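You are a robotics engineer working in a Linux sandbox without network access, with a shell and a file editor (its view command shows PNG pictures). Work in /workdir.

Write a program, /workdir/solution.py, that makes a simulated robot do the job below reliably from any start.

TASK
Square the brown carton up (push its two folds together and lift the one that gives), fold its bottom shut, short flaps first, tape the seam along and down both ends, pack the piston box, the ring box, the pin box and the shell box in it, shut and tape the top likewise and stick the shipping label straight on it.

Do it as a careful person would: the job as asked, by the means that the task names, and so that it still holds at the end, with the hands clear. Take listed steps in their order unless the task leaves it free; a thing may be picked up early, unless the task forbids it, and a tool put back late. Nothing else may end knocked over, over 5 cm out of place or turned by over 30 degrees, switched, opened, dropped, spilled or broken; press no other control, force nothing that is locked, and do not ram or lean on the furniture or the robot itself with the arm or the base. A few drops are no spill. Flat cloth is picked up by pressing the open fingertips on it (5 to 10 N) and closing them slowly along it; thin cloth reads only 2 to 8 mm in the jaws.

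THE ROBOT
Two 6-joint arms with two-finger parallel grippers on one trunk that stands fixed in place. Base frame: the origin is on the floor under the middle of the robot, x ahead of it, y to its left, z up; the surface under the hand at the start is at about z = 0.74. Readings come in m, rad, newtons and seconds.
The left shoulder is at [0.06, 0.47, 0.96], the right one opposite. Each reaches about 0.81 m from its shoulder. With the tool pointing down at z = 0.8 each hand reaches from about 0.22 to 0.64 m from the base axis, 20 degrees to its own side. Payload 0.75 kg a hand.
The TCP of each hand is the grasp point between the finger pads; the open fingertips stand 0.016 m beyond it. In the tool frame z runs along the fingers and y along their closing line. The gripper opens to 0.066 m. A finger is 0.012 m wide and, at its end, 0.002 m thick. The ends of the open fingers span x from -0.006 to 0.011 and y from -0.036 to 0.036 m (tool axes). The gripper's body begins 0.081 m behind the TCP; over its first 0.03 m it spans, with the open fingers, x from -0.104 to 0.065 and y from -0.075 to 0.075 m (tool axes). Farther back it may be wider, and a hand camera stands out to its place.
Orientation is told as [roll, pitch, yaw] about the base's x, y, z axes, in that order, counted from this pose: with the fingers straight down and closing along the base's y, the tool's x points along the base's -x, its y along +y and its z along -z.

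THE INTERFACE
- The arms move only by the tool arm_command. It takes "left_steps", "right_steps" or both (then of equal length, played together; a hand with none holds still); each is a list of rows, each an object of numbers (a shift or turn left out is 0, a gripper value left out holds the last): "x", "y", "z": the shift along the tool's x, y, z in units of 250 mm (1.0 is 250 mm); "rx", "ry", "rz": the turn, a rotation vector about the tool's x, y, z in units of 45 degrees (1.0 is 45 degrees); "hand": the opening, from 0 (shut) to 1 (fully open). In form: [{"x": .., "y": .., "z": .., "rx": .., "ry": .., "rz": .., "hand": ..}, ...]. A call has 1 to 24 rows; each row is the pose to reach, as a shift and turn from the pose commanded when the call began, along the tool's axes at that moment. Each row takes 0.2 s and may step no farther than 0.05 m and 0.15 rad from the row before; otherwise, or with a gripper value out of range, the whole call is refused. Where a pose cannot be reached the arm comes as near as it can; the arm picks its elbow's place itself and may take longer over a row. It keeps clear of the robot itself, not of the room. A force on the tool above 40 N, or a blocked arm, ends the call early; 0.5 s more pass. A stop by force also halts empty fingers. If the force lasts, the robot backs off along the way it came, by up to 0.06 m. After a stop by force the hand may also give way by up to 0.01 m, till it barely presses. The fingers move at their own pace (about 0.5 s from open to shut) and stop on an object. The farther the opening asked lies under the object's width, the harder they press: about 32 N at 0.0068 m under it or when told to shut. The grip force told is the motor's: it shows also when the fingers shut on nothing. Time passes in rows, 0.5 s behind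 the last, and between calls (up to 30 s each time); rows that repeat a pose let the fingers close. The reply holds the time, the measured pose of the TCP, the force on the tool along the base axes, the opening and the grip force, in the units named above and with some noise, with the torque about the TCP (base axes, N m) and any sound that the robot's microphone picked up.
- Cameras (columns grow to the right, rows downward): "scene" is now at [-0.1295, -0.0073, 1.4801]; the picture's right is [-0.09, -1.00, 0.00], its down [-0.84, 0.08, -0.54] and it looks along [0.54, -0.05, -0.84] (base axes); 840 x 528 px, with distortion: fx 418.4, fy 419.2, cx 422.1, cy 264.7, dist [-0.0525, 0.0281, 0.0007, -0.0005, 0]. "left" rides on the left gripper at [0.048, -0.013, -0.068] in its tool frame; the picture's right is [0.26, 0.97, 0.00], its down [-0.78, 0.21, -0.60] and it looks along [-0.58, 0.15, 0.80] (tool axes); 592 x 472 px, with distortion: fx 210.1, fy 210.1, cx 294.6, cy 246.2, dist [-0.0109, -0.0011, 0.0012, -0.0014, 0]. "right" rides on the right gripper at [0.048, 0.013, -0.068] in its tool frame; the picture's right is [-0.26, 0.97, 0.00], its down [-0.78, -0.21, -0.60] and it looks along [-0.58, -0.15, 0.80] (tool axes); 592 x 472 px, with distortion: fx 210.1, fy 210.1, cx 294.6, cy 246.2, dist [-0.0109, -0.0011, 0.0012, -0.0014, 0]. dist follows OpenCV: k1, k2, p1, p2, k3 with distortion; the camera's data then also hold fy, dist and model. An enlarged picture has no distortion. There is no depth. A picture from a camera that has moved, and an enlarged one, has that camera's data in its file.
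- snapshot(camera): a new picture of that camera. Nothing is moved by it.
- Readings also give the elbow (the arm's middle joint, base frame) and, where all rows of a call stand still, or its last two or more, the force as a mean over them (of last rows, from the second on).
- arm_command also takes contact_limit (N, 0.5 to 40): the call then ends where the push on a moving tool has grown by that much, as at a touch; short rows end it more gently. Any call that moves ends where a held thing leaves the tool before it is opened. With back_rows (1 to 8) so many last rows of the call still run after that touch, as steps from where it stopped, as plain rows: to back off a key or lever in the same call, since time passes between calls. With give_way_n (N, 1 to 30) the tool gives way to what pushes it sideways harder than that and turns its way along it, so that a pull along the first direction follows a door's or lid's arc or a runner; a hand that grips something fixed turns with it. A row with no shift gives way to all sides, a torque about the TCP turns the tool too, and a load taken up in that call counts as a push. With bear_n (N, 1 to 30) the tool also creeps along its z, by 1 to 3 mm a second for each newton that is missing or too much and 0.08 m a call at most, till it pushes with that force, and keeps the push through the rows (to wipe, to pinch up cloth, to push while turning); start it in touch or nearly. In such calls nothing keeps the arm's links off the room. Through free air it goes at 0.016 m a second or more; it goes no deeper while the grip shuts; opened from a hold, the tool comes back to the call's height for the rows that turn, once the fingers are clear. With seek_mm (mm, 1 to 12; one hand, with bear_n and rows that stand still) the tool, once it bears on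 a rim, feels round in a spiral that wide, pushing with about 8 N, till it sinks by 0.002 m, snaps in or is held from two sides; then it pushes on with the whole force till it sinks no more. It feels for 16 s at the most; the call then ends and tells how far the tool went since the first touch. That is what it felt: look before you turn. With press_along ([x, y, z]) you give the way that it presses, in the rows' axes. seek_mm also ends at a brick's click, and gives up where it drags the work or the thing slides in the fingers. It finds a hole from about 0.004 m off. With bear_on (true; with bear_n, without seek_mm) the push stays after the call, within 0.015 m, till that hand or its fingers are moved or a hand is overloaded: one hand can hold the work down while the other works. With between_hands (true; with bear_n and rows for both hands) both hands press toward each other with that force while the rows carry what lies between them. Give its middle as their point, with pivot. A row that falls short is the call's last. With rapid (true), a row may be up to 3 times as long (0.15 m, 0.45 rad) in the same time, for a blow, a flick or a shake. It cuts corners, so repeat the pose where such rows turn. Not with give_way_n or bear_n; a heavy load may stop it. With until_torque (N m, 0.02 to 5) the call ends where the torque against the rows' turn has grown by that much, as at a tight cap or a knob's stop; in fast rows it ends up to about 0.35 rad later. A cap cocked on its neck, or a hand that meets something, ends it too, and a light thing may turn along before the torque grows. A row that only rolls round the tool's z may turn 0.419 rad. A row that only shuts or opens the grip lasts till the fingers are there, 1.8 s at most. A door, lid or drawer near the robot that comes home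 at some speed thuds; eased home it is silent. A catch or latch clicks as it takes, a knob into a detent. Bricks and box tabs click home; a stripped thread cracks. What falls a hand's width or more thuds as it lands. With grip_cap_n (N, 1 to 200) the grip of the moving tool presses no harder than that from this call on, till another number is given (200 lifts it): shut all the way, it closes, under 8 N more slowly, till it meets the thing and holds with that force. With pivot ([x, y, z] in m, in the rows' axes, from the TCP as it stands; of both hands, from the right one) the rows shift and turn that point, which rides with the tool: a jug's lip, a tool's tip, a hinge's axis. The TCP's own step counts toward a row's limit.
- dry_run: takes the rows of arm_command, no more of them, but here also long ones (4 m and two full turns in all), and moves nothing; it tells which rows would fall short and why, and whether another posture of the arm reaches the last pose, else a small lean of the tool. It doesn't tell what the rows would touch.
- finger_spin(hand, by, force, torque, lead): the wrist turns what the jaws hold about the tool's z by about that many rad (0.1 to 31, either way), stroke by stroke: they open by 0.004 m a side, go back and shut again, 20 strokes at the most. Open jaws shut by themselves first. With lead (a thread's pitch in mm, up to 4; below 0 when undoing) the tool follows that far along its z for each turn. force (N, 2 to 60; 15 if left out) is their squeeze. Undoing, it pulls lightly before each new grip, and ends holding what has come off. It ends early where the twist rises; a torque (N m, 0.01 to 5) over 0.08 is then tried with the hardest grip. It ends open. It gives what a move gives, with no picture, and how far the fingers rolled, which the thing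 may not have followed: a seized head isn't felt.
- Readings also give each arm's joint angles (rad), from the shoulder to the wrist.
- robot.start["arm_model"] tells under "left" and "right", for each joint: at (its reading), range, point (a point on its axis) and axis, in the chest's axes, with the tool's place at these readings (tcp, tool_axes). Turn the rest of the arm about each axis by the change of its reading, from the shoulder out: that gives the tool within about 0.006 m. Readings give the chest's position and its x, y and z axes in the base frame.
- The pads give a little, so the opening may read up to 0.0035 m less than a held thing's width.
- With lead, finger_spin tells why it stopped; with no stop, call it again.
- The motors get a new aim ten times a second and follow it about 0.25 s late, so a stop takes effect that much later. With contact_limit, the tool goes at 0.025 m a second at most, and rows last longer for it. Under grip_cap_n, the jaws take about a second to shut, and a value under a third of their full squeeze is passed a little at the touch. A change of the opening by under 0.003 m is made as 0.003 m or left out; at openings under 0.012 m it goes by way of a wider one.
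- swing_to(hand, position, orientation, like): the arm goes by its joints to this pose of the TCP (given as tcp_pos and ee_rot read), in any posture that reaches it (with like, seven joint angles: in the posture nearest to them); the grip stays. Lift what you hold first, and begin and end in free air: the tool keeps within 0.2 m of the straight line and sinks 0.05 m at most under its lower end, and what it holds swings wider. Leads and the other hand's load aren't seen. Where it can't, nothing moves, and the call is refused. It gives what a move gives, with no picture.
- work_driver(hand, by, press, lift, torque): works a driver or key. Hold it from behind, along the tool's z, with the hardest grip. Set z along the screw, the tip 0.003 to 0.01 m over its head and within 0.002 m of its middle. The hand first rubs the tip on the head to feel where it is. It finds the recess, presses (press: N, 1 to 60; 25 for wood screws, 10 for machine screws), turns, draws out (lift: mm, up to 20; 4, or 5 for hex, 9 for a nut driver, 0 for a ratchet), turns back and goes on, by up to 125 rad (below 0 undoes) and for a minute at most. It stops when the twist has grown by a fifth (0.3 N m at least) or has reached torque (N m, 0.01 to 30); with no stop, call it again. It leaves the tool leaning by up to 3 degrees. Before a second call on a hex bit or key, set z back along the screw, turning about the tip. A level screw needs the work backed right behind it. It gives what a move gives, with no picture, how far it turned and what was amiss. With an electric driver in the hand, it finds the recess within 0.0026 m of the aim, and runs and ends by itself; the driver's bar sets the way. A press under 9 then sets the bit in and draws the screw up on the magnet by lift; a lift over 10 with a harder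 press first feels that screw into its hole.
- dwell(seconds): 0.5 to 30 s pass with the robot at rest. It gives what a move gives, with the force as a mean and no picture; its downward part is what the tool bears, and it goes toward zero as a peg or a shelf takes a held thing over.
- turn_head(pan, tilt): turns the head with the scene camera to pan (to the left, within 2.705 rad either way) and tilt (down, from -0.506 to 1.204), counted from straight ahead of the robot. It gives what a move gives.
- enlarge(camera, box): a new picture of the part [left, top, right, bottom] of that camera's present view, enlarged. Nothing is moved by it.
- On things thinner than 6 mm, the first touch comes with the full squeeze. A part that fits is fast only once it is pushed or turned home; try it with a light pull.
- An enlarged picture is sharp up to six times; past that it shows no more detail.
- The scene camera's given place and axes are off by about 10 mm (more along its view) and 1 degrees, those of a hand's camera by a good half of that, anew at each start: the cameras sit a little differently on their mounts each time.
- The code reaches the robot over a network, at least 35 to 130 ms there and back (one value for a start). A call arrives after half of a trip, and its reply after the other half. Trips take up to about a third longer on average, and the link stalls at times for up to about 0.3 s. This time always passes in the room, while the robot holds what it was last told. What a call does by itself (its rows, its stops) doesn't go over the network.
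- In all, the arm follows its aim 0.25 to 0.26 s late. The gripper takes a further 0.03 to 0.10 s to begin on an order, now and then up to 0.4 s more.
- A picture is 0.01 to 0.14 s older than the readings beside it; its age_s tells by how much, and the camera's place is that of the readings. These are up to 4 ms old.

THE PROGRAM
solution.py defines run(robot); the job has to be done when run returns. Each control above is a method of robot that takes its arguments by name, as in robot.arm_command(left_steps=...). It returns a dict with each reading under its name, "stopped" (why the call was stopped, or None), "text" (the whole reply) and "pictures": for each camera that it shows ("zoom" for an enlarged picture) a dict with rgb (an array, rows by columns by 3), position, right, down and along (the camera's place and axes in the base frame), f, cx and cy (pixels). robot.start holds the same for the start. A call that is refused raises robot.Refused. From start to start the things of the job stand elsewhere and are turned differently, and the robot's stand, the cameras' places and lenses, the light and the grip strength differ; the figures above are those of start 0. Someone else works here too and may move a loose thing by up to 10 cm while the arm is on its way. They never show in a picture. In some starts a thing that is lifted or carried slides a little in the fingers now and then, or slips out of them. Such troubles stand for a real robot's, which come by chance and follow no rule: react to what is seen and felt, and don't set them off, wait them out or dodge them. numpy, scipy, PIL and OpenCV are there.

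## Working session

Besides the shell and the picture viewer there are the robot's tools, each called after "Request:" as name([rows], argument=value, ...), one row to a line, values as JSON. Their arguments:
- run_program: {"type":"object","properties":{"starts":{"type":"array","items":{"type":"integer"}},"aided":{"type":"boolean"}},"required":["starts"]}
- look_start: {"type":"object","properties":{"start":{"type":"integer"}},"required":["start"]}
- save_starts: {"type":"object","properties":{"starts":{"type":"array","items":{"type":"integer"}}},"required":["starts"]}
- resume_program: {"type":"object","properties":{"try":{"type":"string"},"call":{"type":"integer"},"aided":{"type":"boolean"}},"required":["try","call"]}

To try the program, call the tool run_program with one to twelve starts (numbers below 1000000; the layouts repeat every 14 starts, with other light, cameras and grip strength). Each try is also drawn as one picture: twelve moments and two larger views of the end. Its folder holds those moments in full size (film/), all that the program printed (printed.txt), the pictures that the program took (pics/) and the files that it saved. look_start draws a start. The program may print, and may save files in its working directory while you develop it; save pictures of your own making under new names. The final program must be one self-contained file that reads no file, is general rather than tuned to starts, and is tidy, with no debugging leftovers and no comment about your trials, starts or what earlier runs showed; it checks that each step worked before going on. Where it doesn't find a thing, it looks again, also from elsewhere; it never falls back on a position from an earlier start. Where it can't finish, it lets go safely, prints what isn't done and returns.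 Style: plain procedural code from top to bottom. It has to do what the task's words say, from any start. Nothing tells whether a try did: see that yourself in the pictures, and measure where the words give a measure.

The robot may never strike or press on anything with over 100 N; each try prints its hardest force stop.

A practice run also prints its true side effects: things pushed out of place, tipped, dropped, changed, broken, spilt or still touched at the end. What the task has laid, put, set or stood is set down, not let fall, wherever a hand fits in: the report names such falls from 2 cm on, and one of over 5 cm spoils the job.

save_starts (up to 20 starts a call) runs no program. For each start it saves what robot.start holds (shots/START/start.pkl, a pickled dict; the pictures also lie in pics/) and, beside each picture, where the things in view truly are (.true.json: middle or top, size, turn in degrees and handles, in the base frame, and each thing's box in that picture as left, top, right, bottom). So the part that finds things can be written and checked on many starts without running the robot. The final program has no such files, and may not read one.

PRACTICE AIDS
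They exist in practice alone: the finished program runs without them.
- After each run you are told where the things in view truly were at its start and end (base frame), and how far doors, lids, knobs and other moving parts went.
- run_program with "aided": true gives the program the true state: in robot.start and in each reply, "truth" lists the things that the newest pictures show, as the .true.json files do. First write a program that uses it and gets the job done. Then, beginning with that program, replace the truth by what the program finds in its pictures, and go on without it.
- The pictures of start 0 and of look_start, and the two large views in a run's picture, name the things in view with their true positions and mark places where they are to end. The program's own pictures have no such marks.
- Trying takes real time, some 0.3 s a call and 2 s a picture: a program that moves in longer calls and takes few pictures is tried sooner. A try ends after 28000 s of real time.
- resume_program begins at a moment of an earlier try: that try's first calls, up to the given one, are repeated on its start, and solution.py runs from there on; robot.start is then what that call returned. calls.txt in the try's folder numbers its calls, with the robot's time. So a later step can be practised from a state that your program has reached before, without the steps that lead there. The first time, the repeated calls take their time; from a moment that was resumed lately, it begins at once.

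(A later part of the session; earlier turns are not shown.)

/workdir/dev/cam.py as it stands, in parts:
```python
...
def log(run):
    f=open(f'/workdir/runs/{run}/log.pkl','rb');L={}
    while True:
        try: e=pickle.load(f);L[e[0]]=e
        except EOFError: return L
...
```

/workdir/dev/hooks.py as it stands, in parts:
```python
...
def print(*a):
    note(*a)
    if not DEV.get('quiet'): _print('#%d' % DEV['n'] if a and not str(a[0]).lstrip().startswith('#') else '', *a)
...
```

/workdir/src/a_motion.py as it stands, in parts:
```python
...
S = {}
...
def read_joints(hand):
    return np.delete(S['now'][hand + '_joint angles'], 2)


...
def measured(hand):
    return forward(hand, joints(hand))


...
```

```bash
cd /workdir && cat src/e_tape.py src/f_pack.py src/g_label.py
```

```text
# ---------------------------------------------------------------- shutting and taping

GUN_MASS, GUN_CENTRE, GUN_NOSE, DROOP = 0.48, vec(0.11, 0.01, 0), pose((0.245, -0.0335, -GUN_HEIGHT)), 45


def hold_seam(C, H, before, y, force):
    """Lift the left fingers, take them across the carton from one place to another, and keep them pressing there."""
    T = presser(C, y, H, S['skew'])
    advance({'left': [presser(C, before, H + 0.014, S['skew']), raised(T, 0.014), raised(T, 0.004),
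                      pushing('left', T, vec(0, 0, -force))]}, 0.05)
    if measured('left')[2, 3] - T[2, 3] > 0.009:
        raise Trouble('the long flaps do not lie flat')


def fold_long_flaps(C, H):
    """Fold both long flaps down and leave the left fingers pressing on the seam."""
    start = min(*S['long flaps'], 0) - 15
    S['skew'] = choose(SKEWS, lambda skew: seam_margin(C, H, start, skew, obstacles()))
    paths = {'left': long_flap_path('left', C, H, start, S['skew'], 0),
             'right': best_path('right', [long_flap_path('right', C, H, start, skew, roll)
                                          for skew in SKEWS for roll in ROLLS], 0)}
    goto({'left': paths['left'] + [presser(C, y, H, S['skew']) for y in (-0.016, 0.05)], 'right': paths['right']},
         dict.fromkeys(HANDS, 0))
    check_standing()
    advance({hand: paths[hand][1:5] for hand in HANDS}, 0.07)
    advance({hand: [pushing(hand, T, (4 + a / 12) * C[:3, :3] @ (0, SIDE[hand] * cos(a), -sin(a)))
                    for a, T in zip(FOLDING, paths[hand][5:])] for hand in HANDS}, 0.05)
    if measured('right')[2, 3] - paths['right'][-1][2, 3] > 0.008:
        raise Trouble('the long flaps are jammed')
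    S['flaps'] = SHUT
    hold_seam(C, H, 0.033, -0.016, 12)
    advance({'right': [raised(paths['right'][-1], 0.01), shifted(paths['right'][-1], C[:3, :3] @ (0, -0.04, 0.08))]}, 0.1)
    park('right')
    see_standing()
    if min(S['long flaps']) < 75:
        raise Trouble('a long flap sprang open')


def lifting_arc(G, hold):
    """The hand's way from the lying gun until that stands on its nose and lies in the jaws as the hold has it."""
    droop = np.degrees(np.arctan2(hold[0, 2], -hold[2, 2]))
    return [G @ GUN_NOSE @ pose(R=rot('y', a)) @ inv(GUN_NOSE) @ pose(hold[:3, 3], rot('y', droop - a) @ hold[:3, :3])
            for a in np.linspace(0, droop, 6)]


def gun_in_hand():
    return measured('right') @ inv(S['gun hold'])


def bear_gun(hold):
    S['gun hold'] = hold
    S['load']['right'] = (GUN_MASS, apply(inv(hold), GUN_CENTRE))


def check_gun():
    if not 0.012 < opening_of('right') < 0.027:
        lose('right', 'tape gun')


def carry_gun(q, solids):
    """Swing the held gun to a posture, by the way that keeps it farthest from the solids."""
    now = S['q']['right']
    points = apply(inv(S['gun hold']), np.vstack([corners(solid) for solid in gun_solids(np.eye(4))]))

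    def room(postures):
        line = np.vstack([np.linspace(a, b, 12) for a, b in zip([now] + postures, postures)])
        swept = np.vstack([apply(forward('right', between), points) for between in line])
        return min([swept[:, 2].min() - TABLE] + [distance_to(swept, solid) for solid in solids]) / 0.04

    ways = [[q]] + [[np.r_[parking(a)[:5], b[5]], q] for a in (now, q) for b in (q, now)]
    ways += [[parking(now), parking(q), q]]
    stopped = swing({'right': choose(ways, room)}, 0.16)
    check_gun()
    if stopped:
        raise Trouble('the tape gun met something on its way')


def take_gun():
    """Grip the handle lightly, raise it until the gun stands on its nose, then grip hard and lift."""
    G = see_gun()
    if 'tape gun' not in S['dropped']:
        S['gun home'] = G
    arc = lifting_arc(G, gun_hold(DROOP))
    goto({'right': [raised(arc[0], 0.12)] + arc + [raised(arc[-1], 0.12)]}, {'right': OPEN})
    G = fit_gun(look('right'), G, LYING_SPREAD, 0.01)
    if G is None:
        raise Trouble('the tape gun is no longer where it was')
    arc = lifting_arc(G, gun_hold(DROOP))
    advance({'right': [raised(arc[0], 0.05), arc[0]]}, 0.07)
    squeeze({'right': 0}, grip_cap_n=10)
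    if not 0.012 < opening_of('right') < 0.027:
        squeeze({'right': OPEN}, grip_cap_n=200)
        raise Trouble('the grip missed the tape gun')
    S['load']['right'] = (0.3, np.zeros(3))
    move({'right': arc[1:]}, 0.07)
    squeeze({'right': 0}, grip_cap_n=200)
    bear_gun(gun_hold(DROOP))
    S['held'] = ('right', put_gun_back)
    move({'right': raised(arc[-1], 0.12)}, 0.1)
    check_gun()


def measure_gun():
    """See how the gun lies in the jaws."""
    view, hold = look_closely(look(), apply(gun_in_hand(), (0.09, 0, 0)), 0.19), S['gun hold']
    for turn in (0, -10, 10, -20, 20):
        guess = measured('right') @ inv(pose(hold[:3, 3], rot('y', turn) @ hold[:3, :3]))
        G = fit_gun(view, guess, (0.008, 0.003, 0.008, 0.04, 0.2, 0.04), 0.025)
        if G is not None:
            return bear_gun(inv(G) @ measured('right'))
    raise Trouble('the tape gun does not lie right in the hand')


def rolling(C, x, z, pitch, normal, force):
    """The aim at which the roller presses on the carton, given that the gun yields a little in the jaws."""
    hold, G = S['gun hold'], rolling_gun(C, x, z, pitch, normal)
    push = -force * C[:3, :3] @ (cos(normal), 0, sin(normal))
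    grasp, roller, centre = apply(G, [hold[:3, 3], ROLLER, GUN_CENTRE])
    torque = G[:3, 2] @ (np.cross(roller - grasp, -push) + np.cross(centre - grasp, (0, 0, -9.81 * GUN_MASS)))
    yielded = rot('z', -9 * np.sign(torque) * max(0, abs(torque) - 0.45))
    return pressing('right', G @ pose(hold[:3, 3], yielded @ hold[:3, :3]), push, roller)


def roll(C, leg, speed=0.04):
    """Lead the roller along one leg of its course. Returns what was heard."""
    S['heard'] = ''
    stopped = move({'right': [rolling(C, *step) for step in leg]}, speed, turn=0.3)
    check_gun()
    if stopped:
        raise Trouble('the tape gun was stopped: %s' % stopped)
    return S['heard']


def hovering(C, H):
    return rolling_gun(C, 0.19, H + 0.03, 250, 0) @ S['gun hold']


def lay_tape(C, H):
    """Roll the tape up the far end, along the seam and down the near end, and cut it."""
    up, along, down, off = tape_course(H)
    solids = obstacles('gun') + [standing_solid(C, H)]
    course = [hovering(C, H)] + [rolling_gun(C, *step[:4]) @ S['gun hold'] for step in up + along + down + off]
    carry_gun(best_posture('right', course)[0], solids)
    measure_gun()
    roll(C, [(END + 0.035, *up[0][1:])], 0.08)
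    roll(C, up)
    hold_seam(C, H, -0.016, 0.05, 20)
    roll(C, along)
    roll(C, down)
    roll(C, off)
    roll(C, [(0, H + 0.1, 275, 90, 0), (0.17, H + 0.1, 260, 90, 0)], 0.1)
    advance({'left': presser(C, 0.07, H + 0.06, S['skew'])}, 0.1)
    park('left')


def put_gun_back():
    """Stand the gun on its nose where it lay, lower the handle and let go."""
    G = S['gun home']
    arc = lifting_arc(G, S['gun hold'])[::-1]
    path = [raised(arc[0], 0.12)] + arc + [raised(arc[-1], 0.12)]
    carry_gun(best_posture('right', path)[0], obstacles('gun') + [standing_solid(S['carton'], ON_FLAPS)])
    measure_gun()
    arc = lifting_arc(G, S['gun hold'])[::-1]
    move({'right': [raised(arc[0], 0.03), arc[0]]}, 0.07)
    S['load']['right'] = (0.3, np.zeros(3))
    squeeze({'right': 0}, grip_cap_n=10)
    move({'right': arc[1:]}, 0.06)
    S['load']['right'], S['held'] = NO_LOAD, None
    squeeze({'right': 0.05}, grip_cap_n=200)
    advance({'right': raised(arc[-1], 0.12)}, 0.1)
    park('right')


def tidy_gun():
    """Make sure that the gun lies where it belongs."""
    for _ in range(3):
        G, home = see_gun(), S['gun home']
        if np.linalg.norm(apply(G, ROLL) - apply(home, ROLL)) < 0.025 and G[:3, 0] @ home[:3, 0] > cos(12):
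            S['dropped'].discard('tape gun')
            return
        S['dropped'].add('tape gun')
        take_gun()
        put_gun_back()
    raise Trouble('the tape gun does not come to lie at its place')


def taped_share(view, C, spots, half):
    """The share of these spots of the carton at which the picture shows tape rather than bare card."""
    patches = [drawn(view, [block(C @ pose(point), -half, half)]) for point in spots]
    return np.mean([(patch & view['orange']).sum() > (patch & view['brown'] & ~view['orange']).sum() for patch in patches])


def seam_share(C, H):
    seam = [(x, 0, H + CARD) for x in np.linspace(-0.09, 0.09, 10)]
    return taped_share(look_closely(look(), apply(C, seam[4]), 0.13), C, seam, vec(0.008, 0.014, 0))


def well_taped():
    """Look at the seam from above and at each end with the hand on its side."""
    C, H = see_standing(), S['rim']
    if seam_share(C, H) < 1:
        return False
    paths = {hand: best_path(hand, [[raised(T, 0.08), T] for T in (
        end_hold(hand, raised(C, H), tilt, 0.065, roll) for tilt in (55, 70) for roll in ROLLS)]) for hand in HANDS}
    goto(paths, dict.fromkeys(HANDS, OPEN))
    advance({hand: paths[hand][1] for hand in HANDS}, 0.12)
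    ends = [taped_share(look(hand), C, [(SIDE[hand] * END, 0, H - z) for z in (0.012, 0.025, 0.038)], vec(0, 0.014, 0.005))
            for hand in HANDS]
    advance({hand: paths[hand][0] for hand in HANDS}, 0.12)
    park()
    return min(ends) == 1


def shut_and_tape():
    """Fold the short flaps, then the long ones, and tape the seam."""
    if S['flaps'] != SHUT:
        fold_short_flaps()
    elif well_taped():
        return
    see_gun()
    see_label()
    if taping_margin(S['taping']) < 0.3:
        S['taping'] = taping_place()
    fold_long_flaps(slide(S['taping']), S['rim'])
    take_gun()
    check_standing()
    lay_tape(S['carton'], S['rim'])
    put_gun_back()
    if not well_taped():
        raise Trouble('the tape does not run all along the seam and down both ends')


# ---------------------------------------------------------------- turning over and packing

# Each box's place on the carton's floor, the side that the hand's back is turned to, its tilt and its lean.
SLOTS = {'piston box': (0.0, -0.041, -1, -3, 0), 'ring box': (0.038, 0.037, 1, -7, -10),
         'pin box': (-0.03, 0.007, 1, 0, 5), 'shell box': (-0.025, 0.048, 1, -11, 2)}


def bottom_is_up():
    return seam_share(see_standing(), ON_FLAPS) > 0.5


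def turn_over():
    """Roll the carton over between the hands, so that it stands on its taped bottom."""
    if bottom_is_up():
        S.update(rim=ON_FLAPS, flaps=SHUT)
        C = slide(S['packing'])
        options = [{hand: carry_path(hand, turning_over(C, S['packing'], way), roll) for hand, roll in zip(HANDS, rolls)}
                   for way in (1, -1) for rolls in itertools.product(ROLLS, ROLLS)]
        paths = choose(options, lambda paths: min(margin(hand, paths[hand], OPEN, obstacles()) for hand in HANDS))
        goto(paths, dict.fromkeys(HANDS, 0.06))
        check_standing()
        S.update(rim=ON_BOTTOM, flaps=UPRIGHT)
        carry(paths, 5)
        if bottom_is_up():
            raise Trouble('the carton did not turn over')


def spread_long_flaps():
    """Bend the long flaps outward to make room for the hand."""
    C = see_standing()
    if moved(C, S['packing'], 0.025, 8):
        C = slide(S['packing'])
    options = [{hand: spreading_path(hand, C, ON_BOTTOM, side * SIDE[hand], roll) for hand, roll in zip(HANDS, rolls)}
               for side in (1, -1) for rolls in itertools.product(ROLLS, ROLLS)]
    paths = choose(options, lambda paths: min(margin(hand, paths[hand], 0, obstacles()) for hand in HANDS))
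    goto(paths, dict.fromkeys(HANDS, 0))
    check_standing()
    advance({hand: paths[hand][1] for hand in HANDS}, 0.06)
    advance({hand: paths[hand][2:] for hand in HANDS}, 0.06)
    call('dwell', seconds=3)
    advance({hand: [paths[hand][-3], raised(paths[hand][-4], 0.08)] for hand in HANDS}, 0.08)
    park()
    S['flaps'] = SPREAD
    see_standing()
    if max(S['long flaps']) > -40:
        raise Trouble('a long flap did not stay open')


def slot_path(name, C, half):
    """The left hand's way down to the box's place, with the fingers along the carton."""
    x, y, side, tilt, lean = SLOTS[name]
    height = 2 * CARD + 0.003 + half[2] + max(half[:2]) * abs(sin(lean))
    T = C @ pose((x, y, height), rot('y', lean) @ rot('z', 90 * side)) @ box_hold(half, tilt, 0)
    inner = shifted(T, C[:3, :3] @ (-0.3 * x, -0.2 * y, 0))
    return [aloft('left', inner), raised(inner, 0.12), raised(inner, 0.085), T]


def packing_hold(name, solids):
    """A hold across the box's longest side that suits its place in the carton, or None."""
    B, half = S['things'][name][0]
    holds = [(hold, width) for hold, width in box_holds(half, [SLOTS[name][3]]) if width > 2 * max(half[:2]) - 0.001]
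    scores = [margin('left', from_above('left', B @ hold), OPEN, solids) for hold, _ in holds]
    return holds[np.argmax(scores)] if max(scores) > 0.3 else None


def shows_inside(view, name, C):
    """Whether the picture shows the box within the carton."""
    return any(np.all(np.abs(apply(inv(C), place)[:2]) < (LENGTH / 2, WIDTH / 2)) for _, place in box_patches(view, name))


def lies_inside(name, C):
    """Look into the carton from above with the left hand."""
    goto({'left': slot_path(name, C, vec(*BOXES[name][1]) / 2)[:2]}, {'left': OPEN})
    inside = shows_inside(look('left'), name, C)
    park()
    return inside


def pack_box(name):
    C = see_standing()
    if name in S['dropped'] and lies_inside(name, C):
        del S['things'][name]
        return
    if moved(C, S['packing'], 0.03, 10):
        C = slide(S['packing'])
    carton = (raised(C, ON_FLAPS / 2), vec(END, WIDTH / 2 + FLAP, ON_FLAPS / 2))
    see_box(name)
    if packing_hold(name, obstacles(name) + [carton]) is None:
        shift_box(name, [(carton[0], carton[1] + 0.05)], [carton])
    hold = packing_hold(name, obstacles(name) + [carton])
    if hold is None:
        raise Trouble('the left hand cannot take the %s' % name)
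    path = slot_path(name, C, S['things'][name][0][1])
    pick_box('left', name, *hold)
    check_standing()
    put_box('left', name, path, hold[1])
    if not shows_inside(look('left'), name, C):
        lose('left', name)
    advance({'left': path[0]}, 0.15)
    park()
    del S['things'][name]


# ---------------------------------------------------------------- the label

BITE, LABEL_JAWS = 0.014, 0.028


def label_hold(tilt, skew, roll):
    """The tool in the label's frame: one finger over its overhanging end and one under it."""
    R = rot('y', tilt) @ rot('z', skew) @ axes((1, 0, 0), y=(0, 0, 1)) @ rot('z', roll)
    return tip_at(vec(BITE - LABEL_SIZE[0] / 2, 0, 0), R)


def drawing_path(L, hold):
    """Down before the feeder, in to the label's end, and back and up with it."""
    return [L @ shifted(hold, (x, 0, z)) for x, z in (
        (-0.05, 0.12), (-0.04, 0.002), (0, 0.002), (-0.03, 0.01), (-0.07, 0.035), (-0.09, 0.14))]


def label_place(C):
    """Where the label belongs: along the farther top flap, with its x toward the left hand."""
    return C @ pose((0, 0.033, ON_BOTTOM + CARD), rot('z', 180))


def laying_path(C, hold):
    """The hanging end of the label touches down first; the hand then sinks and draws back so that it lies flat."""
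    return [label_place(C) @ shifted(hold, (x, 0, z)) for x, z in (
        (0.013, 0.13), (0.013, 0.066), (0.013, 0.047), (0.006, 0.032), (0.002, 0.02), (0.001, 0.012))]


def smoother(C, x, z, roll):
    """The left fingertips over the label's middle line."""
    return label_place(C) @ tip_at(vec(x, 0, z + 0.003), rot('y', 40) @ rot('z', roll) @ DOWN)


def take_label():
    """Pinch the end of the label that stands out of the feeder and draw it off."""
    C, L = slide(S['packing']), see_label()
    solids = obstacles() + [standing_solid(C, ON_BOTTOM)]
    options = [(tilt, skew, roll) for tilt in (15, 25, 35, 45) for skew in (0, 20, -20, 35, -35) for roll in ROLLS]
    tilt, skew, roll = choose(options, lambda option: min(
        margin('right', drawing_path(L, label_hold(*option)), LABEL_JAWS, solids),
        2 * margin('right', laying_path(C, label_hold(15, *option[1:])), 0, solids)))
    path = drawing_path(L, label_hold(tilt, skew, roll))
    goto({'right': path}, {'right': LABEL_JAWS})
    now = find_label(look())
    if now is not None and moved(now, L, 0.008, 5):
        raise Trouble('the label was moved')
    advance({'right': path[1]}, 0.08)
    advance({'right': shifted(path[2], settle('right', path[1]))}, 0.04)
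    settle('right', path[2])
    squeeze({'right': 0})
    S['label hold'] = label_hold(15, skew, roll)
    advance({'right': path[3:]}, 0.06)


def dab(C, places, roll):
    """Press the label down at each of these places along it, and keep pressing at the last."""
    for x in places:
        advance({'left': [raised(measured('left'), 0.008), smoother(C, x, 0.01, roll), smoother(C, x, 0.002, roll),
                          pushing('left', smoother(C, x, 0, roll), vec(0, 0, -5))]}, 0.05)


def lay_label():
    """See how the label hangs in the jaws, lay it on the carton and press it down while the jaws let go."""
    if S['label hold'] is None:
        take_label()
    C, hold = see_standing(), S['label hold']
    roll = choose(ROLLS, lambda roll: margin('left', [smoother(C, x, 0, roll) for x in (0.05, -0.05)], 0))
    goto({'right': laying_path(C, hold)})
    check_standing()
    advance({'right': laying_path(C, hold)[1]}, 0.06)
    L = measured('right') @ inv(hold)
    seen = fit_label(look_closely(look(), L[:3, 3], 0.11), L, 30)
    if seen is None:
        S['label hold'] = None
        raise Trouble('the label is not in the hand')
    hold = inv(seen[0]) @ measured('right')
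    path = laying_path(C, hold)
    advance({'right': path[1]}, 0.03)
    shift = settle('right', path[1])
    advance({'right': [shifted(T, shift) for T in path[2:]]}, 0.03)
    goto({'left': [smoother(C, x, z, roll) for x, z in ((0.048, 0.06), (0.048, 0), (-0.048, 0))]}, {'left': 0})
    dab(C, (0.048, 0.029, 0.01), roll)
    squeeze({'right': 0.012})
    S['label hold'] = None
    move({'right': [label_place(C) @ shifted(hold, (x, 0, z)) for x, z in ((-0.012, 0.012), (-0.035, 0.014), (-0.07, 0.06))]}, 0.03)
    park('right')
    dab(C, (-0.01, -0.029, -0.048), roll)
    advance({'left': smoother(C, -0.048, 0.06, roll)}, 0.06)
    park()


def check_label():
    place = label_place(see_standing())
    seen = fit_label(look_closely(look(), place[:3, 3], 0.11), place, 0)
    if seen is None or moved(seen[0], place, 0.02, 5) or abs(seen[1]) > 6:
        raise Trouble('the label does not lie flat and straight on the carton')
```

```bash
cd /workdir && cat dev/hooks.py
```

```text
# ======== development hooks
import pickle, os, sys, time
np.set_printoptions(precision=3, suppress=True, linewidth=200)
DEV = {'n': 0, 'truth': {}, 'seen': [], 'pics': 0}
KNOWN = {'clock', 'chest position', 'chest axes', 'head pan, tilt'} | {h + '_' + k for h in HANDS for k in ('tcp_pos', 'ee_rot', 'wrist_force', 'wrist_torque', 'opening', 'grasp_force', 'joint angles', 'elbow')}
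_call = call
def call(name, **args):
    r = _call(name, **args); DEV['n'] += 1
    if 'truth' in r:
        DEV['seen'] = [t['name'] for t in r['truth']]; DEV['truth'].update({t['name']: t for t in r['truth']})
    with open('log.pkl', 'ab') as f:
        pickle.dump((DEV['n'], name, args, {k: v for k, v in r.items() if k != 'pictures'}, {k: S[k] for k in ('aim', 'q', 'offset', 'mount', 'load')}), f)
    who = next((f.name for f in __import__('traceback').extract_stack()[-2::-1] if f.name not in ('play', 'move', 'swing', 'goto', 'squeeze', 'advance', 'park', 'call')), '')
    if r.get('stopped'): print('  #%d %s STOPPED: %s' % (DEV['n'], who, r['stopped'][:90]))
    extra = [l for l in r['text'].split('\n') if l.split(':')[0] not in KNOWN and 'allow a turn' not in l and l != 'taken' and 'of its own' not in l and not l.startswith('stop') and 'mean force' not in l]
    if extra: (note if who == 'roll' and 'heard' in extra[0] else print)('  #%d %s: %s' % (DEV['n'], who, ' | '.join(extra)[:230]))
    return r
def mark(tag=''):
    keep = {k: ({a: b for a, b in v.items() if a != 'pictures'} if k == 'now' else v) for k, v in S.items() if k != 'robot'}
    pickle.dump((keep, DEV), open('state_%d.pkl' % DEV['n'], 'wb')); print('MARK', DEV['n'], tag, 't=%.0f' % S['now']['clock'])
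def resume(robot, run, n):
    s, d = pickle.load(open('/workdir/runs/%s/state_%d.pkl' % (run, n), 'rb')); S['adrift']=set(); S.update(s); DEV.update(d); S['robot'] = robot
    if 'clock' in robot.start: S['now'] = robot.start
def show(*hands, tag=''):
    for hand in hands or HANDS:
        M = measured(hand); A = S['aim'][hand]; r = S['now']
        print('#%d %s %s' % (DEV['n'], tag, hand[0]), M[:3, 3], 'lag', np.round((A[:3, 3] - M[:3, 3]) * 1000).astype(int), np.round(np.degrees(M[:3, :3] @ turn_between(M, A))).astype(int), 'F', np.round(r[hand + '_wrist_force']).astype(int), 'o %.1f' % (r[hand + '_opening'] * 1000), 'BRANCH' if np.abs(joints(hand) - S['q'][hand]).max() > 0.5 else '')
def angles(tag=''):
    out = ['%s=%.0f' % (''.join(w[0] for w in n.split()[2:]), DEV['truth'][n]['now']) for n in DEV['seen'] if abs(DEV['truth'][n].get('now', 0)) > 1.5]
    c = DEV['truth'].get('brown carton', {})
    print('#%d %s' % (DEV['n'], tag), ' '.join(sorted(out)), c.get('centre'), c.get('yaw'), c.get('tilt'))
def snap(point=None, radius=0.2, tag=''):
    look() if point is None else look_closely(S.get('head') or look(), np.array(point, float), radius); angles(tag)
def xyz(T): return '(%.3f %.3f %.0f)'%(T[0,3],T[1,3],heading(T[:3,0]))
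from scipy.optimize import least_squares
def carton_true():
    t = DEV['truth']['brown carton']; return t
def true_gun(prior):
    t = DEV['truth']['red tape gun']
    def res(v):
        G = prior @ nudge(v); y = np.radians(t['yaw'])
        return np.r_[(G[:3, 3] - t['handles'][0]) / 3e-4, (apply(G, (0.0934, 0.017, 0)) - t['centre']) / 3e-4,
                     (np.degrees(np.arccos(G[2, 2])) - t.get('tilt', 0)) / 0.3, (G[1, 0] * np.cos(y) - G[0, 0] * np.sin(y)) / 0.004, v[3:] / 0.1]
    return prior @ nudge(least_squares(res, np.zeros(6)).x)
def gun_report(tag=''):
    if 'red tape gun' not in DEV['seen']: return print('#%d %s (gun unseen)' % (DEV['n'], tag))
    B = gun_in_hand(); G = true_gun(B); g = inv(S['carton']) @ G; b = inv(S['carton']) @ B; h = inv(G) @ measured('right'); t = DEV['truth'].get('brown carton', {})
    print('#%d %s roller' % (DEV['n'], tag), np.round(apply(g, ROLLER) * 1000).astype(int), 'believed', np.round(apply(b, ROLLER) * 1000).astype(int), 'phi %.0f side %.0f twist %.0f droop %.0f' % (np.degrees(np.arctan2(g[2, 0], g[0, 0])) % 360, np.degrees(np.arcsin(g[1, 0])), np.degrees(np.arcsin(g[1, 1])), np.degrees(np.arctan2(h[0, 2], -h[2, 2]))), t.get('centre'), t.get('yaw'))
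def boxes():
    for n in BOXES:
        t = DEV['truth'].get(n)
        if t: print('   ', n, np.round(apply(inv(S['carton']), t['centre']) * 1000).astype(int), 'yaw %.0f tilt %s' % (wrap(t['yaw'] - heading(S['carton'][:3, 0]), 180), t.get('tilt')), '' if n in DEV['seen'] else '(old)')
def mark(tag=''):
    keep = {k: ({a: b for a, b in v.items() if a != 'pictures'} if k == 'now' else v) for k, v in S.items() if k != 'robot'}
    if keep.get('held'): keep['held'] = (keep['held'][0], keep['held'][1].__name__, *keep['held'][2:])
    pickle.dump((keep, DEV), open('state_%d.pkl' % DEV['n'], 'wb')); note('MARK', DEV['n'], tag, 't=%.0f' % S['now']['clock'])
def note(*a):
    with open('notes.txt', 'a') as f: _print(*a, file=f)
_print = print
def print(*a):
    note(*a)
    if not DEV.get('quiet'): _print('#%d' % DEV['n'] if a and not str(a[0]).lstrip().startswith('#') else '', *a)
def quietly(f, *a):
    DEV['quiet'] = True
    try: f(*a)
    finally: DEV['quiet'] = False
def resume(robot, run, n):
    s, d = pickle.load(open('/workdir/runs/%s/state_%d.pkl' % (run, n), 'rb')); S.update(s); DEV.update(d); S['robot'] = robot
    if S.get('held'): S['held'] = (S['held'][0], globals()[S['held'][1]], *S['held'][2:])
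    if 'clock' in robot.start: S['now'] = robot.start
def go_on(run, n, first, last=99):
    """make run() continue a try at step `first`"""
    global wake
    wake = lambda robot: resume(robot, run, n)
    STEPS[:] = STEPS[first:last]
_persist = persist
ALL = [s[1:] for s in STEPS]
def persist(step, *args):
    top = any(s[1] is step for s in STEPS)
    if top: mark(step.__name__ + ' ' + ' '.join(map(str, args)))
    r = _persist(step, *args)
    if top and step.__name__ in ('square_up', 'stand_up', 'shut_and_tape', 'turn_over', 'spread_long_flaps') and DEV['truth']: quietly(angles, '=')
    if top and step.__name__ == 'clear_bench': note('plan', xyz(S['opening']), xyz(S['packing']), xyz(S['taping']))
    if top and args == ('shell box',) and DEV['truth']: quietly(boxes)
    return r
_roll = roll
def roll(C, leg, speed=0.04):
    h = _roll(C, leg, speed)
    if len(leg) > 3 and DEV['truth']: quietly(gun_report, 'leg')
    return h
```

```bash
cd /workdir && cat runs/056_start0/notes.txt | tail -50; ls runs/056_start0; cat dev/lg.py; cat dev/off.py; cat dev/plan2.py
```

```text
MARK 5 calibrate  t=5
MARK 73 clear_bench  t=134
plan (0.425 0.020 -90) (0.385 0.020 -90) (0.400 -0.140 -48)
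MARK 186 square_up  t=288
#214 =  [0.43, 0.025, 0.742] -90.0 0
MARK 214 stand_up  t=341
#230 =  [0.305, 0.021, 0.866] -92.0 90
MARK 230 shut_and_tape  t=364
  #287 roll STOPPED: stopped in row 7 (right hand): the arm was blocked; the commanded pose is now the measured
shut and tape: the tape gun was stopped: stopped in row 7 (right hand): the arm was blocked; the commanded pose is now the measured one
  #340 roll STOPPED: stopped in row 5 (right hand): the arm was blocked; the commanded pose is now the measured
shut and tape: the tape gun was stopped: stopped in row 5 (right hand): the arm was blocked; the commanded pose is now the measured one
  #342 carry_gun STOPPED: stopped in row 4 (right hand): the arm was blocked; the commanded pose is now the measured
shut and tape: the tape gun met something on its way
  #344 carry_gun STOPPED: stopped in row 6 (right hand): the arm was blocked; the commanded pose is now the measured
shut and tape: the tape gun met something on its way
Not done: shut and tape the bottom, put the tape gun down, turn the carton over, open its top, pack the piston box, pack the ring box, pack the pin box, pack the shell box, shut and tape the top, put the tape gun back, stick the label on, check the label.
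calls.txt
film
film.png
log.pkl
notes.txt
pics
printed.txt
solution.py
state_186.pkl
state_214.pkl
state_230.pkl
state_5.pkl
state_73.pkl
#!/usr/bin/env python3
"""lg.py run first last : tip positions, lag and force per call"""
exec(open('/workdir/dev/off.py').read())
L=cam.log(sys.argv[1])
for n in range(int(sys.argv[2]),int(sys.argv[3])+1):
    if n not in L or 'clock' not in L[n][3]: continue
    _,name,args,r,st=L[n]; S.update(st); S['now']=r
    out=[]
    for h in HANDS:
        if h+'_steps' in args or len(sys.argv)>4:
            M=measured(h); out.append('%s tip %s lag %s F %s o%.0f'%(h[0],np.round((apply(M,(0,0,TIP))-(0,0,TABLE))*1000).astype(int),np.round((S['aim'][h][:3,3]-M[:3,3])*1000).astype(int),np.round(r[h+'_wrist_force']).astype(int),r[h+'_opening']*1000))
    print(n,' | '.join(out),'STOP' if r.get('stopped') else '')
import sys,glob,time,pickle,os; sys.path.insert(0,'/workdir/dev')
import cam
from PIL import Image
for f in sorted(glob.glob('/workdir/src/*.py')): exec(compile(open(f).read(),f,'exec'))
np.set_printoptions(precision=3, suppress=True, linewidth=200)
def state(run,n=None):
    f=sorted(glob.glob(f'/workdir/runs/{run}/state_*.pkl'),key=lambda f:int(f.split('_')[-1][:-4]))[0] if n is None else f'/workdir/runs/{run}/state_{n}.pkl'
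    s,d=pickle.load(open(f,'rb')); S.update(s); return d
def pics(run,kind): return sorted(glob.glob(f'/workdir/runs/{run}/pics/*_{kind}.png'),key=lambda f:int(os.path.basename(f).split('_')[0]))
def view_of(f,camera='scene'):
    p=cam.load(f); v=digest(p,camera); v['rgb']=p['rgb']; return v
def overlay(v,parts,col=(255,0,255),im=None):
    im=v['rgb'].copy() if im is None else im
    for part in parts: cv2.polylines(im,[cv2.convexHull(np.clip(pixels(v,part),-5000,5000).round().astype(np.int32))],True,col,1)
    return im
def classes(v):
    im=np.full(v['rgb'].shape,128,np.uint8)
    for k,c in dict(mat=(60,110,100),dark=(0,0,0),white=(255,255,255),brown=(170,120,70),orange=(255,128,0),yellow=(255,255,0),red=(255,0,0),blue=(0,0,255),green=(0,255,0)).items(): im[v[k]]=c
    return im
def save(tiles,cols,name='m1.png',scale=1):
    h=max(t.shape[0] for t in tiles); w=max(t.shape[1] for t in tiles); out=np.zeros((h*((len(tiles)+cols-1)//cols),w*cols,3),np.uint8)
    for i,t in enumerate(tiles): out[i//cols*h:i//cols*h+t.shape[0],i%cols*w:i%cols*w+t.shape[1]]=t
    Image.fromarray(cv2.resize(out,None,fx=scale,fy=scale,interpolation=cv2.INTER_AREA if scale<1 else cv2.INTER_NEAREST)).save('/workdir/'+name)
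def pic_at(run,n):
    """the picture file that call n took"""
    L=cam.log(run); kind=lambda e:'zoom' if e[1]=='enlarge' else e[2]['camera'] if e[1]=='snapshot' else None
    k=kind(L[n]); lines=open(f'/workdir/runs/{run}/calls.txt').read().split('\n'); first=min(L)
    if k=='zoom': return pics(run,'zoom')[sum(1 for m in L if m<n and L[m][1]=='enlarge')]
    pose0=None
    for f in pics(run,k):
        p=cam.load(f)
    return None
def zooms(run):
    L=cam.log(run); return dict(zip([n for n in sorted(L) if L[n][1]=='enlarge'],pics(run,'zoom')))
def truth_at(L,n,name):
    for m in range(n,0,-1):
        for t in L[m][3].get('truth',[]) if m in L else []:
            if t['name']==name: return t
"""offline: plan all 14 layouts from the truth"""
exec(open('/workdir/dev/off.py').read())
import layouts
state('036_start6')
FRONT={0:.284,1:.221,2:.277,3:.214,4:.237,5:.238,6:.221,7:.245,8:.222,9:.215,10:.253,11:.263,12:.221,13:.215}
LEFT={0:.521,1:.576,2:.525,3:.373,4:.476,5:.482,6:.568,7:.589,8:.488,9:.583,10:.583,11:.66,12:.664,13:.63}
GUN={0:(.39,-.519),2:(.39,-.519),4:(.34,-.569),6:(.34,-.469),10:(.39,-.469),12:(.34,-.369)}
def setup(s):
    T=layouts.truth(s); f,l=FRONT[s],LEFT[s]
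    S['mat']=np.array([[[f,l]],[[1,l]],[[1,l-1.28]],[[f,l-1.28]]],np.float32)
    g=GUN.get(s) or T['red tape gun']['handles'][0][:2]; t=T['shipping label']
    S['things']={'gun':gun_solids(spot(*g,10,GUN_HEIGHT)),'feeder':feeder_solids(spot(*t['centre'][:2],t['yaw']+90,FEEDER_HEIGHT))}
    for n in BOXES:
        if n in T: h=np.array(BOXES[n][1])/2; S['things'][n]=[(spot(*T[n]['centre'][:2],T[n]['yaw'],h[2]),h)]
    return spot(*T['brown carton']['centre'][:2],T['brown carton']['yaw'])
def xyz(T): return '(%.2f %.2f %.0f)'%(T[0,3],T[1,3],heading(T[:3,0]))
if __name__=='__main__':
  for s in map(int,sys.argv[1:] or range(14)):
    F=setup(s); t0=time.time()
    try:
        plan_bench(F); print(s,'tape',xyz(S['taping']),'%.2f'%taping_margin(S['taping']),'pack',xyz(S['packing']),'open',xyz(S['opening']),'%.0fs'%(time.time()-t0),end=' ')
        zones=work_zones(F)
        for k in range(9):
            names=[n for n in BOXES if n in S['things'] and in_the_way(n,zones)]
            if not names: break
            names.sort(key=lambda name: np.linalg.norm(S['things'][name][0][0][:3, 3] - shoulder('left')))
            hand,hold,w,T=shifting_plan(names[0],zones,[flat_solid(F)]); S['things'][names[0]]=[(T,S['things'][names[0]][0][1])]
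            print('| %s %s t%.0f (%.2f %.2f)'%(names[0][:4],hand[0],np.degrees(np.arccos(-hold[2,2])),*T[:2,3]),end=' ')
        print('%.0fs'%(time.time()-t0),end=' ')
        goal=blend(F,S['opening'],min(1.0,1.0/np.linalg.norm(turn_between(F,S['opening'])+1e-9)))
        M=lambda h,ps,w=OPEN:max(margin(h,p,w,obstacles()) for p in ps)
        P,C,O=S['packing'],S['taping'],S['opening']
        r={'drag':[M(h,[dragging_path(h,F,goal,r) for r in (0,180,90,270)],0) for h in HANDS],'open':[best_posture(h,opening_paths(O)[h])[1]/.15 for h in HANDS]}
        for n,keys in dict(stand=standing_up(shifted(O,(0,.02,0)),P),slb=sliding(P,C,ON_FLAPS),slt=sliding(P,C,ON_BOTTOM),flipA=turning_over(P,P,1),flipB=turning_over(P,P,-1)).items(): r[n]=[M(h,[carry_path(h,keys,x) for x in ROLLS]) for h in HANDS]
        r['short']=[min(M(h,[short_flap_path(h,P,H,x) for x in ROLLS]) for H in (ON_FLAPS,ON_BOTTOM)) for h in HANDS]
        for side in (1,-1): r['spread%d'%side]=[M(h,[spreading_path(h,P,ON_BOTTOM,side*SIDE[h],x) for x in ROLLS],0) for h in HANDS]
        r['longR']=[M('right',[long_flap_path('right',C,H,a,0,x) for x in ROLLS],0) for H,a in ((ON_FLAPS,-20),(ON_BOTTOM,-65))]
        print('\n    weak',{k:np.round(v,1).tolist() for k,v in r.items() if min(v)<.6},'skew',pressing_skew(C,ON_FLAPS,-20),pressing_skew(C,ON_BOTTOM,-65))
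    except Trouble as e: print(s,'TROUBLE',e)
```

```bash
cd /workdir && sed -n 275,345p runs/056_start0/calls.txt | cut -c1-150; cat > /tmp/q.py <<'E'
exec(open('/workdir/dev/off.py').read())
L=cam.log('056_start0')
for n in list(range(278,290))+list(range(332,346)):
    _,name,args,r,st=L[n]; S.update(st); S['now']=r
    if 'clock' not in r: continue
    M=measured('right')
    print(n,name,'q',np.round(read_joints('right'),2),'aimq',np.round(S['q']['right'],2),'tcp',M[:3,3],'z',np.round(M[:3,2],2),'F',np.round(r['right_wrist_force']),'T',r['right_wrist_torque'],'elbow',r['right_elbow'])
E
python3 /tmp/q.py
```

```text
275 438.9 s arm_command
276 443.3 s arm_command
277 447.1 s arm_command
278 448.5 s arm_command
279 450.5 s arm_command
280 450.5 s snapshot
281 450.7 s enlarge
282 456.2 s arm_command
283 457.8 s arm_command
284 457.9 s snapshot
285 458.0 s enlarge
286 461.4 s arm_command
287 463.4 s arm_command
288 466.3 s arm_command
289 471.7 s arm_command
290 475.1 s arm_command
291 475.9 s swing_to
292 476.0 s snapshot
293 476.1 s enlarge
294 478.8 s arm_command
295 480.1 s arm_command
296 483.8 s arm_command
297 486.2 s arm_command
298 488.0 s arm_command
299 490.6 s arm_command
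300 493.4 s arm_command
301 494.2 s swing_to
302 494.2 s snapshot
303 494.4 s enlarge
304 494.6 s snapshot
305 494.7 s enlarge
306 494.9 s snapshot
307 495.0 s enlarge
308 495.1 s snapshot
309 495.2 s enlarge
310 495.5 s snapshot
311 495.6 s enlarge
312 501.3 s arm_command
313 502.3 s arm_command
314 502.4 s snapshot
315 502.5 s enlarge
316 505.1 s arm_command
317 508.8 s arm_command
318 512.4 s arm_command
319 514.4 s arm_command
320 516.5 s arm_command
321 516.6 s snapshot
322 516.7 s enlarge
323 517.0 s snapshot
324 517.1 s enlarge
325 522.7 s arm_command
326 523.9 s arm_command
327 524.0 s snapshot
328 526.6 s arm_command
329 531.2 s arm_command
330 535.3 s arm_command
331 536.7 s arm_command
332 538.5 s arm_command
333 538.5 s snapshot
334 538.7 s enlarge
335 544.3 s arm_command
336 545.9 s arm_command
337 545.9 s snapshot
338 546.0 s enlarge
339 549.4 s arm_command
340 551.0 s arm_command
341 553.8 s arm_command
342 555.2 s arm_command
343 556.8 s arm_command
344 558.5 s arm_command
345 560.1 s arm_command
278 arm_command q [-0.06  0.42  1.48  0.01  1.25  2.89] aimq [-0.05  0.43  1.48 -0.    1.23  2.9 ] tcp [ 0.521 -0.493  0.91 ] z [ 0.  0. -1.] F [-4.  1. -2.] T [-0.14, 0.2, 0.02] elbow [0.2373, -0.48, 1.2088]
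279 arm_command q [-0.06  0.36  1.18  0.01  1.61  2.88] aimq [-0.05  0.36  1.18 -0.    1.6   2.9 ] tcp [ 0.522 -0.493  1.029] z [ 0.  0. -1.] F [ 1.  0. -7.] T [-0.18, 0.14, -0.01] elbow [0.2199, -0.4789, 1.2199]
282 arm_command q [-0.06  0.41  1.02  0.66  1.44 -0.1 ] aimq [-0.05  0.43  0.98  0.78  1.38 -0.71] tcp [ 0.59  -0.379  1.1  ] z [ 0.29  0.58 -0.76] F [-8.  1. -7.] T [-0.14, -0.02, 0.07] elbow [0.234, -0.4799, 1.2111]
283 arm_command q [-0.06  0.43  0.98  0.79  1.4  -0.72] aimq [-0.05  0.43  0.98  0.78  1.38 -0.71] tcp [ 0.601 -0.36   1.124] z [ 0.33  0.67 -0.66] F [-7.  2. -7.] T [-0.13, 0.08, 0.06] elbow [0.238, -0.48, 1.208]
286 arm_command q [-0.18  1.05  0.68  1.16  1.7  -0.61] aimq [-0.17  1.06  0.67  1.15  1.68 -0.59] tcp [ 0.636 -0.386  0.932] z [-0.01  0.92 -0.39] F [-10.   2.  -3.] T [-0.24, -0.21, -0.11] elbow [0.3451, -0.5212, 1.0571]
287 arm_command q [-0.16  1.01  0.95  1.18  1.61 -0.72] aimq [ 0.5  -0.01  1.54  0.21  0.97 -0.36] tcp [ 0.61  -0.368  0.882] z [-0.03  0.93 -0.36] F [-4.  0. -3.] T [-0.08, -0.16, 0.03] elbow [0.3422, -0.514, 1.0702]
288 arm_command q [-0.2   0.85  0.76  1.21  1.77 -0.42] aimq [-0.19  0.88  0.74  1.18  1.76 -0.4 ] tcp [ 0.611 -0.394  1.033] z [-0.01  0.94 -0.35] F [ 1.  0. -8.] T [-0.24, -0.22, -0.13] elbow [0.3189, -0.5231, 1.114]
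289 arm_command q [ 0.3  -0.3   1.55  1.05  1.75  2.88] aimq [-0.06  0.37  1.15  0.    1.62  2.9 ] tcp [ 0.253 -0.232  1.253] z [-0.25  0.81 -0.53] F [-2. -2. -8.] T [-0.33, 0.08, 0.09] elbow [0.0309, -0.4787, 1.264]
332 arm_command q [-0.07  0.35  1.2   0.02  1.6   2.92] aimq [-0.06  0.35  1.19  0.    1.6   2.93] tcp [ 0.52  -0.497  1.029] z [ 0.01  0.   -1.  ] F [ 2.  0. -7.] T [-0.14, 0.12, 0.01] elbow [0.2179, -0.48, 1.222]
335 arm_command q [-0.03  0.44  0.97  0.65  1.44 -0.08] aimq [-0.02  0.47  0.92  0.77  1.39 -0.68] tcp [ 0.596 -0.367  1.101] z [ 0.28  0.58 -0.76] F [-8.  1. -7.] T [-0.13, -0.07, 0.02] elbow [0.2419, -0.4761, 1.2061]
336 arm_command q [-0.03  0.46  0.93  0.79  1.4  -0.7 ] aimq [-0.02  0.47  0.92  0.77  1.39 -0.68] tcp [ 0.606 -0.344  1.125] z [ 0.32  0.68 -0.66] F [-7. -0. -7.] T [-0.07, 0.06, 0.05] elbow [0.2461, -0.475, 1.2031]
339 arm_command q [-0.15  1.11  0.56  1.17  1.71 -0.56] aimq [-0.14  1.12  0.54  1.16  1.69 -0.54] tcp [ 0.643 -0.37   0.931] z [-0.03  0.92 -0.39] F [-11.   2.  -4.] T [-0.28, -0.21, -0.07] elbow [0.352, -0.5138, 1.04]
340 arm_command q [-0.13  1.1   0.76  1.16  1.65 -0.65] aimq [ 0.52  0.02  1.51  0.21  0.97 -0.37] tcp [ 0.625 -0.355  0.881] z [-0.06  0.92 -0.38] F [-8.  1. -3.] T [-0.12, -0.3, -0.11] elbow [0.352, -0.507, 1.044]
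341 arm_command q [-0.17  1.04  0.33  1.24  1.86 -0.25] aimq [-0.16  1.04  0.42  1.2   1.82 -0.27] tcp [ 0.627 -0.381  1.044] z [-0.04  0.93 -0.37] F [-1.  0. -4.] T [-0.17, -0.19, -0.11] elbow [0.345, -0.52, 1.0602]
342 arm_command q [-0.12  1.    0.52  1.22  1.85  0.06] aimq [-0.07  0.36  1.17  0.    1.62  2.92] tcp [ 0.614 -0.351  1.012] z [-0.14  0.92 -0.36] F [ 3. -1. -4.] T [-0.12, -0.22, 0.08] elbow [0.3429, -0.504, 1.0702]
343 arm_command q [-0.12  1.05  0.29  1.27  1.89  0.2 ] aimq [-0.11  1.03  0.41  1.23  1.86  0.16] tcp [ 0.614 -0.351  1.055] z [-0.12  0.93 -0.36] F [ 1.  0. -3.] T [-0.26, -0.35, -0.12] elbow [0.348, -0.5052, 1.0582]
344 arm_command q [-0.11  1.    0.51  1.06  1.84  0.6 ] aimq [-0.07  0.36  1.17  0.    1.62  2.92] tcp [ 0.615 -0.361  0.989] z [-0.13  0.85 -0.5 ] F [ 2.  0. -4.] T [-0.16, -0.23, 0.07] elbow [0.3421, -0.5019, 1.0731]
345 arm_command q [-0.11  1.04  0.3   1.09  1.9   0.77] aimq [-0.11  1.03  0.39  1.06  1.87  0.7 ] tcp [ 0.617 -0.36   1.025] z [-0.11  0.85 -0.52] F [ 2.  0. -3.] T [-0.24, -0.26, -0.14] elbow [0.3469, -0.5021, 1.0609]
```

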